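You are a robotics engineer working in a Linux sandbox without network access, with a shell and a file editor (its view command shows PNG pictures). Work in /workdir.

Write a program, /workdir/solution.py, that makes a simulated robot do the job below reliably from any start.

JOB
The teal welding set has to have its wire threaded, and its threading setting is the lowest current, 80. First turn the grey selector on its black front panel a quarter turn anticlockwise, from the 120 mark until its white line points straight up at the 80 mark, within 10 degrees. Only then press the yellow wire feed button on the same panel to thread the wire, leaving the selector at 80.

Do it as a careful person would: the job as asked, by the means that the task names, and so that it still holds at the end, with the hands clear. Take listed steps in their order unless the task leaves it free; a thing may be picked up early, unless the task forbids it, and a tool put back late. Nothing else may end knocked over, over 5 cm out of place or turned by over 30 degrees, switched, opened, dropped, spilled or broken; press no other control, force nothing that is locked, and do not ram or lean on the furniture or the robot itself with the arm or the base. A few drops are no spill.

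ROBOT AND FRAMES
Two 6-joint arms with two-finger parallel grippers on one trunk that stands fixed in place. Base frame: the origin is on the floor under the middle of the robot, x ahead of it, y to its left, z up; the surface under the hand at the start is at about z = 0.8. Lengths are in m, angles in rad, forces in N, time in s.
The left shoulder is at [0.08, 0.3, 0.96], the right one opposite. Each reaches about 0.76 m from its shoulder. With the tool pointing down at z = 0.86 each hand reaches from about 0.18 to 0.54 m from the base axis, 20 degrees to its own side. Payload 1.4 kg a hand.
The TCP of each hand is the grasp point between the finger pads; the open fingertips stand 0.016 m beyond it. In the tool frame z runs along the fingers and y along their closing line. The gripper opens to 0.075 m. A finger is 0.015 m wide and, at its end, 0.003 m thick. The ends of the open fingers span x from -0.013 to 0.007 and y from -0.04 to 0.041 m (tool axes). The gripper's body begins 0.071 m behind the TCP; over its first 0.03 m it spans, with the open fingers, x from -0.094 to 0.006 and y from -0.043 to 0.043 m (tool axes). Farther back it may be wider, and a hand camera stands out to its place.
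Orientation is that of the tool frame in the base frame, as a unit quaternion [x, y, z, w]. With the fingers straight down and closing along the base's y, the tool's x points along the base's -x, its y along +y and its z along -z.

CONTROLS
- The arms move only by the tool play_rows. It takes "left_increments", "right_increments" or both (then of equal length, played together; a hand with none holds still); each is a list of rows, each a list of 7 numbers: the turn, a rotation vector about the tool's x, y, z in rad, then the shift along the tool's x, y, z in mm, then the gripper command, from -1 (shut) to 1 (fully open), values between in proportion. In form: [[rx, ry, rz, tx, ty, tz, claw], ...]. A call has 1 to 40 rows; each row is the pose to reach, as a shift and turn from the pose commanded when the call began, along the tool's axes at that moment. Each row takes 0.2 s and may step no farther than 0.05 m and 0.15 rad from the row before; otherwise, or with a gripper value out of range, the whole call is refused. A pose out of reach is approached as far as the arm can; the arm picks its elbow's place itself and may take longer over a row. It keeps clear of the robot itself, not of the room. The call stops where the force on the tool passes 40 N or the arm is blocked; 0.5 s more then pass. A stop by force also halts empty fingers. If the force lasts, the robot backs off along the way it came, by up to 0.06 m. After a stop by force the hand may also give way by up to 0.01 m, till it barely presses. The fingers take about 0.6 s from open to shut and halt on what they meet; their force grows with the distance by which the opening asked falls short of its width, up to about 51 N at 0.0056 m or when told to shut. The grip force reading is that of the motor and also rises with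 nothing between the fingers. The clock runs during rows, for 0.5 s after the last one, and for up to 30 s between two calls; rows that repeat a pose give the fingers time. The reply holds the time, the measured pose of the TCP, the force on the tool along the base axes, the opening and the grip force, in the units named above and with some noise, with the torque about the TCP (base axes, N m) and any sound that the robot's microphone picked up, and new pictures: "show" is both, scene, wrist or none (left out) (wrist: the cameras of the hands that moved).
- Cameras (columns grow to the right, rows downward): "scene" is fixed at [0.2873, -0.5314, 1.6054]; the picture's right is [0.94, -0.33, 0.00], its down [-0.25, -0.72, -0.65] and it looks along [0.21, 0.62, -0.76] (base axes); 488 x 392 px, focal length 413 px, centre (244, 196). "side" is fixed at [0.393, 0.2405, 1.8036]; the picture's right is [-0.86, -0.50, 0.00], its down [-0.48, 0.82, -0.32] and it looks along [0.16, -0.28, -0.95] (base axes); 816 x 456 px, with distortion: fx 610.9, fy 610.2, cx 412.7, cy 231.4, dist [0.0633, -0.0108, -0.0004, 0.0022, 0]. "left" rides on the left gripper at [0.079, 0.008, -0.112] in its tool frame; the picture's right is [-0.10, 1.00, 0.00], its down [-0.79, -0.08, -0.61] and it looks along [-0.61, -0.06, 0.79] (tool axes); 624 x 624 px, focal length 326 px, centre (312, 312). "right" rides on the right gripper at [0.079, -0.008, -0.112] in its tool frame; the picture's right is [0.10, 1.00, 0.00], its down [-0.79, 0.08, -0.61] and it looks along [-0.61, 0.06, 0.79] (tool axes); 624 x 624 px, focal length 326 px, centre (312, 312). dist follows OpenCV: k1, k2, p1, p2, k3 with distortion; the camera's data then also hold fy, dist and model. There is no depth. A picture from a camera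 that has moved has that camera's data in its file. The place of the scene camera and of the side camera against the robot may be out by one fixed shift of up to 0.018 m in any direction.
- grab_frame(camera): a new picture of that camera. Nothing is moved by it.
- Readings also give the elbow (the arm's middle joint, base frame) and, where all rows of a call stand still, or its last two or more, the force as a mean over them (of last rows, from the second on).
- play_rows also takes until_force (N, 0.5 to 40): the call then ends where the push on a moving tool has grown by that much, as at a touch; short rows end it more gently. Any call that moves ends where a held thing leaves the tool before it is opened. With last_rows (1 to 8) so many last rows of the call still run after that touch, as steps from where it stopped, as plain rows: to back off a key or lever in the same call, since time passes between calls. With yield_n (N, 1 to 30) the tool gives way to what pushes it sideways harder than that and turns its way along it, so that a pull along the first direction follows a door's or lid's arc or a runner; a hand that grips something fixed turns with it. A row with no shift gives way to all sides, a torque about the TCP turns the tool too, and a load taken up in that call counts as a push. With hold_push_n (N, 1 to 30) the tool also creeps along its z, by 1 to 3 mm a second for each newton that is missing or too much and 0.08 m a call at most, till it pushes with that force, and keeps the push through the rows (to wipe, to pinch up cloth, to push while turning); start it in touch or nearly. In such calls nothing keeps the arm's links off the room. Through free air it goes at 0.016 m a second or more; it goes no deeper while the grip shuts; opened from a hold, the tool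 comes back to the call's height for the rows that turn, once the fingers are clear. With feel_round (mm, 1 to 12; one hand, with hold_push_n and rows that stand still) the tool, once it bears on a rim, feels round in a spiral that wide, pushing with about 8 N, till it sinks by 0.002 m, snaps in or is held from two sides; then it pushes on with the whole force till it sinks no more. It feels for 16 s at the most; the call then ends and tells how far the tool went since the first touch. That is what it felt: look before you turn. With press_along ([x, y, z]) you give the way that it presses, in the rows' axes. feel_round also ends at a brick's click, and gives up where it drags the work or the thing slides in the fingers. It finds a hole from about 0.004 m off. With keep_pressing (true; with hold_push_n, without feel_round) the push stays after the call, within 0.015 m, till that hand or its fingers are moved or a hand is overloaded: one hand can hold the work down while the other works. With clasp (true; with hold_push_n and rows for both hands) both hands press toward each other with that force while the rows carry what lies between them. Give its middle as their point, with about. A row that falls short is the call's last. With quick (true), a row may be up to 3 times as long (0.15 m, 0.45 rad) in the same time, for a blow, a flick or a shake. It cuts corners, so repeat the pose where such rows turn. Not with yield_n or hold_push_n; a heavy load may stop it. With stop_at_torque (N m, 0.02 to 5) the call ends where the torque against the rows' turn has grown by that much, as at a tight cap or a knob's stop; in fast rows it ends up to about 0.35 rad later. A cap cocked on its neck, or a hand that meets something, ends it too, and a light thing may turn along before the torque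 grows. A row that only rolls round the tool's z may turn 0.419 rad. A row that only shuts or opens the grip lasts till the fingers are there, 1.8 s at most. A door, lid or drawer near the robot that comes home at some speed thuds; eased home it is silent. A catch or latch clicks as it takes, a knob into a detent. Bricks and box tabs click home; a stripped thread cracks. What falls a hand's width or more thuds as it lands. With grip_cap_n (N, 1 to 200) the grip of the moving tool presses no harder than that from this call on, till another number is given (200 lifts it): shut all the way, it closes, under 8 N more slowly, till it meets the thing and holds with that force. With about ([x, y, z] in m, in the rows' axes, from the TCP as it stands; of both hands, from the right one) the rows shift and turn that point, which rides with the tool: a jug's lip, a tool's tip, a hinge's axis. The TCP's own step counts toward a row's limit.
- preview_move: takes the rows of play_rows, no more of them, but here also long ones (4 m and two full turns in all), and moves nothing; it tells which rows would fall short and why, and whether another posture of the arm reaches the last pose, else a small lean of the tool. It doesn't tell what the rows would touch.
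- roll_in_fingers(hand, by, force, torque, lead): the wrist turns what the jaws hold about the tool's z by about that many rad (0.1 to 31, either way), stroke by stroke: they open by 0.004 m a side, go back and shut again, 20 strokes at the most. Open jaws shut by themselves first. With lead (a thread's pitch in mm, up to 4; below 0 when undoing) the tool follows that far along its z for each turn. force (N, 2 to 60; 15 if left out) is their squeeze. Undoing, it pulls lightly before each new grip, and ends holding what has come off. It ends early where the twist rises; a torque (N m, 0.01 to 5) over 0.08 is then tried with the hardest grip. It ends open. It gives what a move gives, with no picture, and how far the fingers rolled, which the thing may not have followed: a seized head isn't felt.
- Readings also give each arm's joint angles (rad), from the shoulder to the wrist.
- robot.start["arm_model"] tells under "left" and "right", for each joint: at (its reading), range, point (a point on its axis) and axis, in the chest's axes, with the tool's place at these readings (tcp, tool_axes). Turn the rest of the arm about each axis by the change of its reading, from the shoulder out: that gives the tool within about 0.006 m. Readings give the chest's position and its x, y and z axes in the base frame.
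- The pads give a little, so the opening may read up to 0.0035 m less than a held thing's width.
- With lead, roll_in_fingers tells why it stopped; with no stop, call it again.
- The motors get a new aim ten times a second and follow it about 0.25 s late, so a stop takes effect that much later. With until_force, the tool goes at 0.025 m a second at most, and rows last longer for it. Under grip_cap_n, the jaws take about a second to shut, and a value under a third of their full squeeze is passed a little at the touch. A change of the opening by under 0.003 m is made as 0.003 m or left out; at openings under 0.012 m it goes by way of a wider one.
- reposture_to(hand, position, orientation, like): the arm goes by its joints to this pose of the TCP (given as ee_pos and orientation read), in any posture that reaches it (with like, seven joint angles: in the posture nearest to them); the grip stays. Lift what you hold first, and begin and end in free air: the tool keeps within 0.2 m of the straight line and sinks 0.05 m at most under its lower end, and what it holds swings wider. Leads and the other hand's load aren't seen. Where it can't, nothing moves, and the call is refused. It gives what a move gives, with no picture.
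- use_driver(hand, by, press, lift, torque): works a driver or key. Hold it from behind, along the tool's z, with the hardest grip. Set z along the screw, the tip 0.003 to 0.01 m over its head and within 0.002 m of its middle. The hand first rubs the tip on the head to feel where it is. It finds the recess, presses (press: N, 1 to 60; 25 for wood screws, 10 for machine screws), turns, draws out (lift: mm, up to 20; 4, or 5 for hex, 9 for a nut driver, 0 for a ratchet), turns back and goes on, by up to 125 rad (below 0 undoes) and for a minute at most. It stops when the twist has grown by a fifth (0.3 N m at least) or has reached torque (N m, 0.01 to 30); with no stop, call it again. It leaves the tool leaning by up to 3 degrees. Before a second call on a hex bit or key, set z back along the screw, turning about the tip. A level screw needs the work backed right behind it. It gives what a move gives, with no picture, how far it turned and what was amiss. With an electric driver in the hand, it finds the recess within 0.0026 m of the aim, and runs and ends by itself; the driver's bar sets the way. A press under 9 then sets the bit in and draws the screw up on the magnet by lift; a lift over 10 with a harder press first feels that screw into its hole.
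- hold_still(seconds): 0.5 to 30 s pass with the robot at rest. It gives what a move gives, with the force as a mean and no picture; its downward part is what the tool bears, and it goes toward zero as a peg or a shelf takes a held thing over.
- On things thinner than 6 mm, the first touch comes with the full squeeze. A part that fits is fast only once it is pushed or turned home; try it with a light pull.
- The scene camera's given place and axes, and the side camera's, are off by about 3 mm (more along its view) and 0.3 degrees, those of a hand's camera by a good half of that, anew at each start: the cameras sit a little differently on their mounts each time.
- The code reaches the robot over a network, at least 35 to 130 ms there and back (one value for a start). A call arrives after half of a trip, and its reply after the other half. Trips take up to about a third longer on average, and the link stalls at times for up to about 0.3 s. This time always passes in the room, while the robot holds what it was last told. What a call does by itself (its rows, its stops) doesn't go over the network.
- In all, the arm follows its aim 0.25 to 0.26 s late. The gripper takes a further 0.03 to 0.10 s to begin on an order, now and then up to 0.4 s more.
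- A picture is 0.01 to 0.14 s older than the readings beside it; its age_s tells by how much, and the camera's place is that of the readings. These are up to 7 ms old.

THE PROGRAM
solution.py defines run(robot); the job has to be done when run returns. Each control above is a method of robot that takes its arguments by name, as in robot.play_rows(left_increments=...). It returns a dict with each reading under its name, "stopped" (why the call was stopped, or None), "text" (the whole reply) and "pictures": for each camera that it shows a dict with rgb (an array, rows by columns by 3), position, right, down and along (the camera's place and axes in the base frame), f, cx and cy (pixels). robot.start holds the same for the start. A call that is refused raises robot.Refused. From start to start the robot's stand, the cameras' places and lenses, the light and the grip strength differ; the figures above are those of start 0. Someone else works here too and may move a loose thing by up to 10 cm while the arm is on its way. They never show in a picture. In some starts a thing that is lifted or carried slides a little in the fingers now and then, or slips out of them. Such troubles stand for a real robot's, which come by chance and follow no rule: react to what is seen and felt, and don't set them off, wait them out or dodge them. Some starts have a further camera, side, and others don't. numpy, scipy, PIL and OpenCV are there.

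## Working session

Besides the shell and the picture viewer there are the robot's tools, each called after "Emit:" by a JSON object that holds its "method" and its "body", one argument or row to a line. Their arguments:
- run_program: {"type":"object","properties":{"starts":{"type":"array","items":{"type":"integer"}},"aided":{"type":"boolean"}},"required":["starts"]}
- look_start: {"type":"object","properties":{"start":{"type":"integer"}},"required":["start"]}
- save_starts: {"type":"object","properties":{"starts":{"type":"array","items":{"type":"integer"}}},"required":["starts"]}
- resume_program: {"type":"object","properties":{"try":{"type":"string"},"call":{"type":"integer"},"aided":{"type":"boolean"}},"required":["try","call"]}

Start 0 reads:
time_s: 0.0
left_ee_pos: [0.3959, 0.2976, 0.8881]
left_orientation: [0.004, 1.0, -0.004, -0.002]
left_wrist_force: [-0.4, 0.2, 0.1]
left_moment: [-0.01, -0.02, 0.03]
left_grip_width: 0.075
left_grasp_force: 0.0
left_joint angles: [0.003, 0.464, 0.0, 1.621, 1.061, 1.562, -0.005]
left_elbow: [0.1981, 0.2991, 1.196]
right_ee_pos: [0.3951, -0.3001, 0.8853]
right_orientation: [-0.004, 1.0, -0.003, -0.003]
right_wrist_force: [-0.1, -0.3, -0.2]
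right_moment: [0.01, 0.0, -0.01]
right_grip_width: 0.075
right_grasp_force: 0.1
right_joint angles: [0.003, 0.464, 0.0, 1.63, 1.052, 1.576, -0.003]
right_elbow: [0.1979, -0.2999, 1.1961]
chest position: [0.0002, -0.0, 0.9599]
chest axes: [[1.0, 0.0, 0.0], [0.0, 1.0, 0.0], [0.0, 0.0, 1.0]]
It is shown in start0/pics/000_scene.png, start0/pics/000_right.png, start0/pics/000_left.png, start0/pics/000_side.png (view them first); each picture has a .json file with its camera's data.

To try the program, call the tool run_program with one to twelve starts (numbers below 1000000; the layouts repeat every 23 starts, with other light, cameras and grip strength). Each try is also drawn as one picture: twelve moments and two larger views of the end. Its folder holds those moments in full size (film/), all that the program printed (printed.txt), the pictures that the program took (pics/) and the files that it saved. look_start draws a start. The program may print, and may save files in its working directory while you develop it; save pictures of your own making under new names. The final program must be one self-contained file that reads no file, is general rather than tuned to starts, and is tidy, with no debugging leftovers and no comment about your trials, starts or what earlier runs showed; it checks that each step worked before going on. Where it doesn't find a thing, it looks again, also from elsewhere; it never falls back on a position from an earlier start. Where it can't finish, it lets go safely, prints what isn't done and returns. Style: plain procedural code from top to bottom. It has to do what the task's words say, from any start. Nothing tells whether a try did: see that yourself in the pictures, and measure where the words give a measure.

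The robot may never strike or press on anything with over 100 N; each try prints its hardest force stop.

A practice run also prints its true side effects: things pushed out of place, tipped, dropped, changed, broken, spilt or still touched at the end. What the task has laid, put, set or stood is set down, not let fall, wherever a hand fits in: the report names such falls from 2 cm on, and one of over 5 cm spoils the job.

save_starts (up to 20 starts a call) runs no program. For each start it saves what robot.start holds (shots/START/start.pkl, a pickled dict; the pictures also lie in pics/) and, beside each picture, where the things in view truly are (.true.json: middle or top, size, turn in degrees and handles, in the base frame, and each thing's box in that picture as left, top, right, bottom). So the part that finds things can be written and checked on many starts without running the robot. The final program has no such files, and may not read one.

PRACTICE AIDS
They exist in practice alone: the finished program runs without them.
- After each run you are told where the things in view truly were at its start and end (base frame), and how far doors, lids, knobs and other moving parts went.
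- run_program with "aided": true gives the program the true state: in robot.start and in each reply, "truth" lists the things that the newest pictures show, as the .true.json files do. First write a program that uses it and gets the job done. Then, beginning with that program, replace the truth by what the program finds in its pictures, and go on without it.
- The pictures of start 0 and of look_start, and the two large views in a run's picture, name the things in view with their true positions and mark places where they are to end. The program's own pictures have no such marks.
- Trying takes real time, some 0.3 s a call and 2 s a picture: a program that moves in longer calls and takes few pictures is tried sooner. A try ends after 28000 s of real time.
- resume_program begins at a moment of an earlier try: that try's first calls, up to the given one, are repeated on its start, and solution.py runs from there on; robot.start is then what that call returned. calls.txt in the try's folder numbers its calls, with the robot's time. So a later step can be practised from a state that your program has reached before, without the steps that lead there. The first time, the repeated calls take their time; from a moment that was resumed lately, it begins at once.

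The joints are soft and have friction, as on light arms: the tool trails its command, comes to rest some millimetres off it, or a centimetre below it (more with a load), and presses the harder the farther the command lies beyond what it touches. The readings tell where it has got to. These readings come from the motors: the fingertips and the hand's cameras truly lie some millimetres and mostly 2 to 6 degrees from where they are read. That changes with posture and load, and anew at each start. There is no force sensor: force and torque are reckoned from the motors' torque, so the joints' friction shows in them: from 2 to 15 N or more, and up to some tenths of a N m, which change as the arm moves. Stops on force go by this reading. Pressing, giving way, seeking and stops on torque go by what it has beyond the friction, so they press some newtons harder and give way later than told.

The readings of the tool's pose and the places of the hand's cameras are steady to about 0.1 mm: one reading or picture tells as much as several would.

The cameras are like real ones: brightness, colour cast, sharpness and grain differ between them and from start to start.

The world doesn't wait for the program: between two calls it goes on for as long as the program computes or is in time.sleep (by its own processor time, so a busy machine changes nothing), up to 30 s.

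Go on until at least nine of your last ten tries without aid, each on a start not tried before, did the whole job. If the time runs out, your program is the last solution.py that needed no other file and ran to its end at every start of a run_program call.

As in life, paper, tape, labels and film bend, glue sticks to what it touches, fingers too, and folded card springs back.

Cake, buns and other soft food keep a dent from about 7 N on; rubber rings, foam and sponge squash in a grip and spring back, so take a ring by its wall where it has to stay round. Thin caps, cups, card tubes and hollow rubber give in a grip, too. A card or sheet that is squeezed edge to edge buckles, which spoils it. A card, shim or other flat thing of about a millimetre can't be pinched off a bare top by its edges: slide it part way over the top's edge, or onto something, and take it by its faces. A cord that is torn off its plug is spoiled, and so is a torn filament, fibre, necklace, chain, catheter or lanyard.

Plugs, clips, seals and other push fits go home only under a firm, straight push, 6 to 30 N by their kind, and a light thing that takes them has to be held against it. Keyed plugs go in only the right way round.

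```bash
cd /workdir; ls -la . start0 start0/pics; cat start0/pics/*.json; nproc; python3 -c "import cv2, scipy, numpy; print(cv2.__version__, scipy.__version__, numpy.__version__)"
```

```text
.:
total 16
drwxr-xr-x  4 agent agent 4096 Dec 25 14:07 .
drwxr-xr-x 22 root  root  4096 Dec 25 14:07 ..
drwxr-xr-x  2 agent agent 4096 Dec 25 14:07 pics
drwxr-xr-x  3 agent agent 4096 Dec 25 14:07 start0

start0:
total 12
drwxr-xr-x 3 agent agent 4096 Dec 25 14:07 .
drwxr-xr-x 4 agent agent 4096 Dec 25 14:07 ..
drwxr-xr-x 2 agent agent 4096 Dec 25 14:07 pics

start0/pics:
total 1724
drwxr-xr-x 2 agent agent   4096 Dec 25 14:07 .
drwxr-xr-x 3 agent agent   4096 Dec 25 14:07 ..
-rw-r--r-- 1 agent agent    196 Jan  1  1970 000_left.json
-rw-r--r-- 1 agent agent 393834 Jan  1  1970 000_left.png
-rw-r--r-- 1 agent agent    198 Jan  1  1970 000_right.json
-rw-r--r-- 1 agent agent 433950 Jan  1  1970 000_right.png
-rw-r--r-- 1 agent agent    197 Jan  1  1970 000_scene.json
-rw-r--r-- 1 agent agent 347129 Jan  1  1970 000_scene.png
-rw-r--r-- 1 agent agent    277 Jan  1  1970 000_side.json
-rw-r--r-- 1 agent agent 558743 Jan  1  1970 000_side.png
{"position": [0.3167, 0.3066, 0.9997], "right": [0.1065, 0.9943, -0.0075], "down": [0.7891, -0.08, 0.609], "along": [0.605, -0.0708, -0.7931], "f": 326.3, "cx": 312.0, "cy": 312.0, "age_s": 0.052}{"position": [0.3175, -0.3077, 0.9988], "right": [-0.1041, 0.9945, -0.0044], "down": [0.79, 0.0853, 0.6072], "along": [0.6043, 0.0597, -0.7945], "f": 326.3, "cx": 312.0, "cy": 312.0, "age_s": 0.041}{"position": [0.2873, -0.5314, 1.6054], "right": [0.9445, -0.3285, 0.0], "down": [-0.249, -0.7159, -0.6523], "along": [0.2143, 0.6161, -0.758], "f": 413.1, "cx": 244.0, "cy": 196.0, "age_s": 0.036}{"position": [0.393, 0.2405, 1.8036], "right": [-0.8644, -0.5029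, 0.0], "down": [-0.4761, 0.8184, -0.3218], "along": [0.1618, -0.2782, -0.9468], "f": 610.9, "cx": 412.7, "cy": 231.4, "fy": 610.2, "dist": [0.0633, -0.0108, -0.0004, 0.0022, 0], "model": "radial", "age_s": 0.028}2
4.12.0 1.16.1 2.3.5
```

View /workdir/start0/pics/000_scene.png

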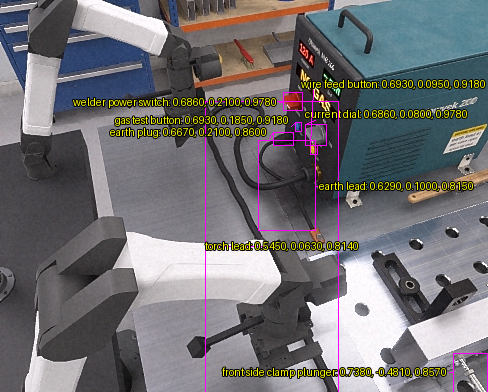

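View /workdir/start0/pics/000_right.png

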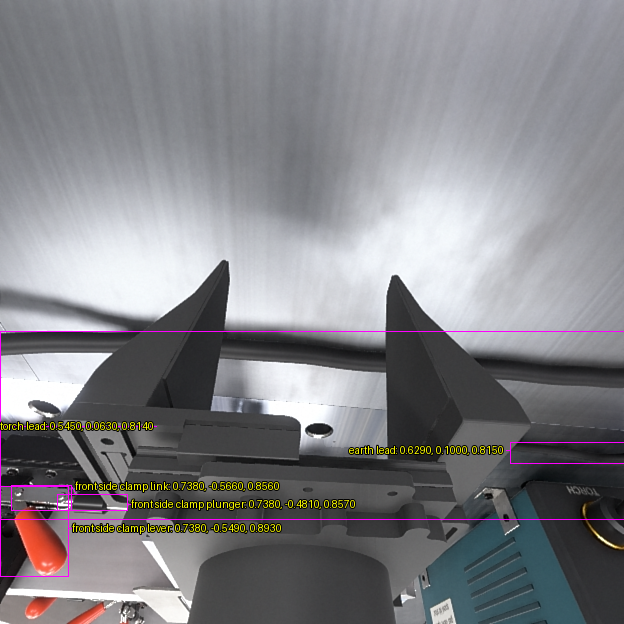

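View /workdir/start0/pics/000_left.png

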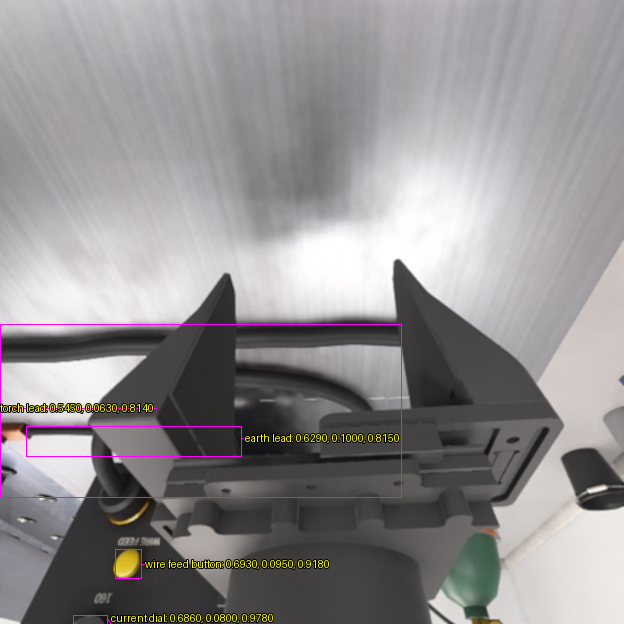

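View /workdir/start0/pics/000_side.png

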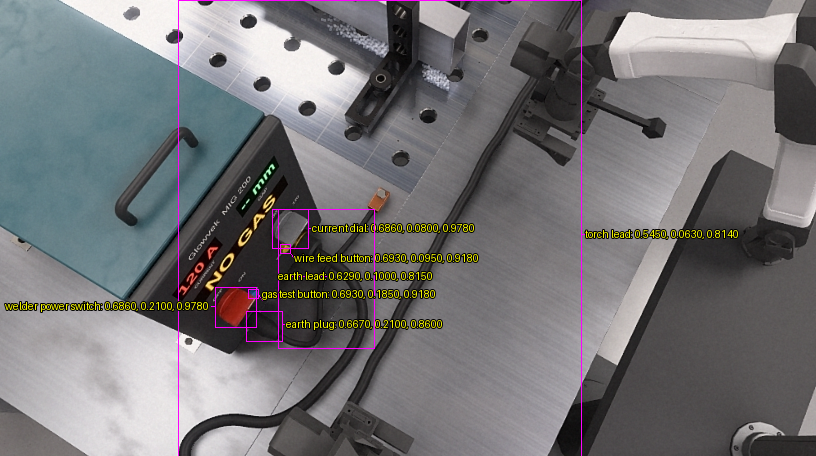

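Emit:
{"method": "save_starts", "body": {
  "starts": [0,1,2,3,4,5,6,7,8,9,10,11,12,13,14,15,16,17,18,19]
}}

```text
shots/0: start.pkl, pics/000_scene.true.json, pics/000_right.true.json, pics/000_left.true.json, pics/000_side.true.json
shots/1: start.pkl, pics/000_scene.true.json, pics/000_right.true.json, pics/000_left.true.json, pics/000_side.true.json
shots/2: start.pkl, pics/000_scene.true.json, pics/000_right.true.json, pics/000_left.true.json, pics/000_side.true.json
shots/3: start.pkl, pics/000_scene.true.json, pics/000_right.true.json, pics/000_left.true.json, pics/000_side.true.json
shots/4: start.pkl, pics/000_scene.true.json, pics/000_right.true.json, pics/000_left.true.json, pics/000_side.true.json
shots/5: start.pkl, pics/000_scene.true.json, pics/000_right.true.json, pics/000_left.true.json, pics/000_side.true.json
shots/6: start.pkl, pics/000_scene.true.json, pics/000_right.true.json, pics/000_left.true.json, pics/000_side.true.json
shots/7: start.pkl, pics/000_scene.true.json, pics/000_right.true.json, pics/000_left.true.json, pics/000_side.true.json
shots/8: start.pkl, pics/000_scene.true.json, pics/000_right.true.json, pics/000_left.true.json, pics/000_side.true.json
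shots/9: start.pkl, pics/000_scene.true.json, pics/000_right.true.json, pics/000_left.true.json, pics/000_side.true.json
shots/10: start.pkl, pics/000_scene.true.json, pics/000_right.true.json, pics/000_left.true.json, pics/000_side.true.json
shots/11: start.pkl, pics/000_scene.true.json, pics/000_right.true.json, pics/000_left.true.json, pics/000_side.true.json
shots/12: start.pkl, pics/000_scene.true.json, pics/000_right.true.json, pics/000_left.true.json, pics/000_side.true.json
shots/13: start.pkl, pics/000_scene.true.json, pics/000_right.true.json, pics/000_left.true.json, pics/000_side.true.json
shots/14: start.pkl, pics/000_scene.true.json, pics/000_right.true.json, pics/000_left.true.json, pics/000_side.true.json
shots/15: start.pkl, pics/000_scene.true.json, pics/000_right.true.json, pics/000_left.true.json, pics/000_side.true.json
shots/16: start.pkl, pics/000_scene.true.json, pics/000_right.true.json, pics/000_left.true.json, pics/000_side.true.json
shots/17: start.pkl, pics/000_scene.true.json, pics/000_right.true.json, pics/000_left.true.json, pics/000_side.true.json
shots/18: start.pkl, pics/000_scene.true.json, pics/000_right.true.json, pics/000_left.true.json, pics/000_side.true.json
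shots/19: start.pkl, pics/000_scene.true.json, pics/000_right.true.json, pics/000_left.true.json, pics/000_side.true.json
```

Emit:
{"method": "save_starts", "body": {
  "starts": [20,21,22,23,24,25,26,27,28,29,30,31,32,33,34,35,36,37,38,39]
}}

```text
shots/20: start.pkl, pics/000_scene.true.json, pics/000_right.true.json, pics/000_left.true.json, pics/000_side.true.json
shots/21: start.pkl, pics/000_scene.true.json, pics/000_right.true.json, pics/000_left.true.json, pics/000_side.true.json
shots/22: start.pkl, pics/000_scene.true.json, pics/000_right.true.json, pics/000_left.true.json, pics/000_side.true.json
shots/23: start.pkl, pics/000_scene.true.json, pics/000_right.true.json, pics/000_left.true.json, pics/000_side.true.json
shots/24: start.pkl, pics/000_scene.true.json, pics/000_right.true.json, pics/000_left.true.json, pics/000_side.true.json
shots/25: start.pkl, pics/000_scene.true.json, pics/000_right.true.json, pics/000_left.true.json, pics/000_side.true.json
shots/26: start.pkl, pics/000_scene.true.json, pics/000_right.true.json, pics/000_left.true.json, pics/000_side.true.json
shots/27: start.pkl, pics/000_scene.true.json, pics/000_right.true.json, pics/000_left.true.json, pics/000_side.true.json
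shots/28: start.pkl, pics/000_scene.true.json, pics/000_right.true.json, pics/000_left.true.json, pics/000_side.true.json
shots/29: start.pkl, pics/000_scene.true.json, pics/000_right.true.json, pics/000_left.true.json, pics/000_side.true.json
shots/30: start.pkl, pics/000_scene.true.json, pics/000_right.true.json, pics/000_left.true.json, pics/000_side.true.json
shots/31: start.pkl, pics/000_scene.true.json, pics/000_right.true.json, pics/000_left.true.json, pics/000_side.true.json
shots/32: start.pkl, pics/000_scene.true.json, pics/000_right.true.json, pics/000_left.true.json, pics/000_side.true.json
shots/33: start.pkl, pics/000_scene.true.json, pics/000_right.true.json, pics/000_left.true.json, pics/000_side.true.json
shots/34: start.pkl, pics/000_scene.true.json, pics/000_right.true.json, pics/000_left.true.json, pics/000_side.true.json
shots/35: start.pkl, pics/000_scene.true.json, pics/000_right.true.json, pics/000_left.true.json, pics/000_side.true.json
shots/36: start.pkl, pics/000_scene.true.json, pics/000_right.true.json, pics/000_left.true.json, pics/000_side.true.json
shots/37: start.pkl, pics/000_scene.true.json, pics/000_right.true.json, pics/000_left.true.json, pics/000_side.true.json
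shots/38: start.pkl, pics/000_scene.true.json, pics/000_right.true.json, pics/000_left.true.json, pics/000_side.true.json
shots/39: start.pkl, pics/000_scene.true.json, pics/000_right.true.json, pics/000_left.true.json, pics/000_side.true.json
```

```bash
cd /workdir; ls shots/0 shots/0/pics; cat shots/0/pics/000_scene.true.json; echo; python3 -c "
import pickle,pprint
s=pickle.load(open('shots/0/start.pkl','rb'))
for k,v in s.items():
    if k=='pictures':
        for c,p in v.items(): print(c,{a:(b.shape if a=='rgb' else b) for a,b in p.items()})
    else: print(k,repr(v))
"
```

```text
shots/0:
pics
start.pkl

shots/0/pics:
000_left.json
000_left.png
000_left.true.json
000_right.json
000_right.png
000_right.true.json
000_scene.json
000_scene.png
000_scene.true.json
000_side.json
000_side.png
000_side.true.json
{"time_s": 0.0, "things": [{"name": "current dial", "centre": [0.686, 0.08, 0.978], "handles": [[0.678, 0.08, 0.978]], "moves": "turns", "axis": [1.0, 0.0, 0.0], "pivot": [0.7, 0.08, 0.978], "now": 90.0, "shut_open": [0.0, 180.0], "box": [305, 124, 326, 145]}, {"name": "wire feed button", "centre": [0.693, 0.095, 0.918], "handles": [[0.688, 0.095, 0.918]], "moves": "slides", "axis": [1.0, 0.0, 0.0], "now": -0.0, "shut_open": [0.0, 0.003], "box": [310, 145, 317, 154]}, {"name": "torch lead", "centre": [0.545, 0.063, 0.814], "corners": [[0.671, 0.432, 0.809], [0.537, 0.44, 0.809], [0.515, -0.591, 0.835], [0.515, -0.591, 0.835]], "top_z": 0.86, "box": [205, 101, 338, 392]}, {"name": "earth plug", "centre": [0.667, 0.21, 0.86], "size": [0.03, 0.03, 0.05], "yaw": -90.0, "tilt": 90, "foot_top_z": [0.845, 0.875], "box": [273, 132, 293, 145]}, {"name": "earth lead", "centre": [0.629, 0.1, 0.815], "corners": [[0.638, -0.051, 0.806], [0.64, 0.21, 0.86], [0.602, 0.2, 0.837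], [0.638, -0.051, 0.806]], "top_z": 0.86, "box": [258, 140, 315, 230]}, {"name": "welder power switch", "centre": [0.686, 0.21, 0.978], "handles": [[0.678, 0.21, 0.978]], "moves": "turns", "axis": [1.0, 0.0, 0.0], "pivot": [0.7, 0.21, 0.978], "now": 90.0, "shut_open": [0.0, 90.0], "box": [283, 92, 302, 110]}, {"name": "gas test button", "centre": [0.693, 0.185, 0.918], "handles": [[0.688, 0.185, 0.918]], "moves": "slides", "axis": [1.0, 0.0, 0.0], "now": -0.0, "shut_open": [0.0, 0.003], "box": [295, 122, 301, 131]}, {"name": "front side clamp plunger", "centre": [0.738, -0.481, 0.857], "moves": "slides", "axis": [0.0, -1.0, 0.0], "now": -0.0002, "shut_open": [-0.002, 0.039], "box": [453, 353, 487, 392]}, {"name": "front side clamp lever", "centre": [0.738, -0.549, 0.893], "handles": [[0.738, -0.536, 0.902]], "moves": "turns", "axis": [1.0, 0.0, 0.0], "pivot": [0.738, -0.613, 0.857], "now": -0.0, "shut_open": [0.0, 110.0]}, {"name": "front side clamp link", "centre": [0.738, -0.566, 0.856], "moves": "turns", "axis": [-1.0, 0.0, 0.0], "pivot": [0.738, -0.589, 0.856], "now": -0.0, "shut_open": [-5.0, 150.0]}]}
stopped None
text 'time_s: 0.0\nleft_ee_pos: [0.3959, 0.2976, 0.8881]\nleft_orientation: [0.004, 1.0, -0.004, -0.002]\nleft_wrist_force: [-0.4, 0.2, 0.1]\nleft_moment: [-0.01, -0.02, 0.03]\nleft_grip_width: 0.075\nleft_grasp_force: 0.0\nleft_joint angles: [0.003, 0.464, 0.0, 1.621, 1.061, 1.562, -0.005]\nleft_elbow: [0.1981, 0.2991, 1.196]\nright_ee_pos: [0.3951, -0.3001, 0.8853]\nright_orientation: [-0.004, 1.0, -0.003, -0.003]\nright_wrist_force: [-0.1, -0.3, -0.2]\nright_moment: [0.01, 0.0, -0.01]\nright_grip_width: 0.075\nright_grasp_force: 0.1\nright_joint angles: [0.003, 0.464, 0.0, 1.63, 1.052, 1.576, -0.003]\nright_elbow: [0.1979, -0.2999, 1.1961]\nchest position: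 [0.0002, -0.0, 0.9599]\nchest axes: [[1.0, 0.0, 0.0], [0.0, 1.0, 0.0], [0.0, 0.0, 1.0]]'
time_s 0.0
left_ee_pos [0.3959, 0.2976, 0.8881]
left_orientation [0.004, 1.0, -0.004, -0.002]
left_wrist_force [-0.4, 0.2, 0.1]
left_moment [-0.01, -0.02, 0.03]
left_grip_width 0.075
left_grasp_force 0.0
left_joint angles [0.003, 0.464, 0.0, 1.621, 1.061, 1.562, -0.005]
left_elbow [0.1981, 0.2991, 1.196]
right_ee_pos [0.3951, -0.3001, 0.8853]
right_orientation [-0.004, 1.0, -0.003, -0.003]
right_wrist_force [-0.1, -0.3, -0.2]
right_moment [0.01, 0.0, -0.01]
right_grip_width 0.075
right_grasp_force 0.1
right_joint angles [0.003, 0.464, 0.0, 1.63, 1.052, 1.576, -0.003]
right_elbow [0.1979, -0.2999, 1.1961]
chest position [0.0002, -0.0, 0.9599]
chest axes [[1.0, 0.0, 0.0], [0.0, 1.0, 0.0], [0.0, 0.0, 1.0]]
scene {'position': array([ 0.2873, -0.5314,  1.6054]), 'right': array([ 0.9445, -0.3285,  0.    ]), 'down': array([-0.249 , -0.7159, -0.6523]), 'along': array([ 0.2143,  0.6161, -0.758 ]), 'f': 413.1, 'cx': 244.0, 'cy': 196.0, 'age_s': 0.036, 'rgb': (392, 488, 3)}
right {'position': array([ 0.3175, -0.3077,  0.9988]), 'right': array([-0.1041,  0.9945, -0.0044]), 'down': array([0.79  , 0.0853, 0.6072]), 'along': array([ 0.6043,  0.0597, -0.7945]), 'f': 326.3, 'cx': 312.0, 'cy': 312.0, 'age_s': 0.041, 'rgb': (624, 624, 3)}
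left {'position': array([0.3167, 0.3066, 0.9997]), 'right': array([ 0.1065,  0.9943, -0.0075]), 'down': array([ 0.7891, -0.08  ,  0.609 ]), 'along': array([ 0.605 , -0.0708, -0.7931]), 'f': 326.3, 'cx': 312.0, 'cy': 312.0, 'age_s': 0.052, 'rgb': (624, 624, 3)}
side {'position': array([0.393 , 0.2405, 1.8036]), 'right': array([-0.8644, -0.5029,  0.    ]), 'down': array([-0.4761,  0.8184, -0.3218]), 'along': array([ 0.1618, -0.2782, -0.9468]), 'f': 610.9, 'cx': 412.7, 'cy': 231.4, 'fy': 610.2, 'dist': array([ 0.0633, -0.0108, -0.0004,  0.0022,  0.    ]), 'model': 'radial', 'age_s': 0.028, 'rgb': (456, 816, 3)}
arm_model {'left': {'at': [0.00419, 0.46338, 0.0, 1.62106, 1.06133, 1.56259, -0.00489], 'range': [[-2.58309, 3.01942], [-1.53589, 2.05949], [0.0, 0.0], [0.03491, 3.05433], [-1.53589, 1.53589], [0.03491, 3.10669], [-2.05949, 2.05949]], 'point': [[0.06, 0.3, -0.0409], [0.08, 0.2999, 0.0], [0.08, 0.2999, 0.0], [0.198, 0.2994, 0.2362], [0.4409, 0.2984, 0.168], [0.4801, 0.2982, 0.0939], [0.4404, 0.2981, 0.0587]], 'axis': [[0.0, 0.0, -1.0], [0.0042, 1.0, 0.0], [0.0, 0.0, 0.0], [0.0042, 1.0, 0.0], [0.0042, 1.0, 0.0], [1.0, -0.0042, -0.0042], [0.0042, 0.0081, 1.0]], 'slides': [False, False, False, False, False, False, False], 'tcp': [0.3959, 0.2975, -0.0721], 'tool_axes': [[-1.0, 0.0091, 0.0042], [0.0091, 0.9999, -0.0082], [-0.0042, -0.0081, -1.0]]}, 'right': {'at': [0.00332, 0.46426, 0.0, 1.62996, 1.05296, 1.5769, -0.00332], 'range': [[-2.58309, 3.01942], [-1.53589, 2.05949], [0.0, 0.0], [0.03491, 3.05433], [-1.53589, 1.53589], [0.03491, 3.10669], [-2.05949, 2.05949]], 'point': [[0.06, -0.3, -0.0409], [0.08, -0.2999, 0.0], [0.08, -0.2999, 0.0], [0.1982, -0.2995, 0.2361], [0.4404, -0.2987, 0.1656], [0.4795, -0.2986, 0.0914], [0.4398, -0.299, 0.0563]], 'axis': [[0.0, 0.0, 1.0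], [-0.0033, 1.0, 0.0], [0.0, 0.0, 0.0], [-0.0033, 1.0, 0.0], [-0.0033, 1.0, 0.0], [-1.0, -0.0033, 0.0056], [-0.0056, -0.0061, -1.0]], 'slides': [False, False, False, False, False, False, False], 'tcp': [0.395, -0.3001, -0.0745], 'tool_axes': [[-1.0, -0.0067, 0.0056], [-0.0067, 1.0, -0.006], [-0.0056, -0.0061, -1.0]]}}
```

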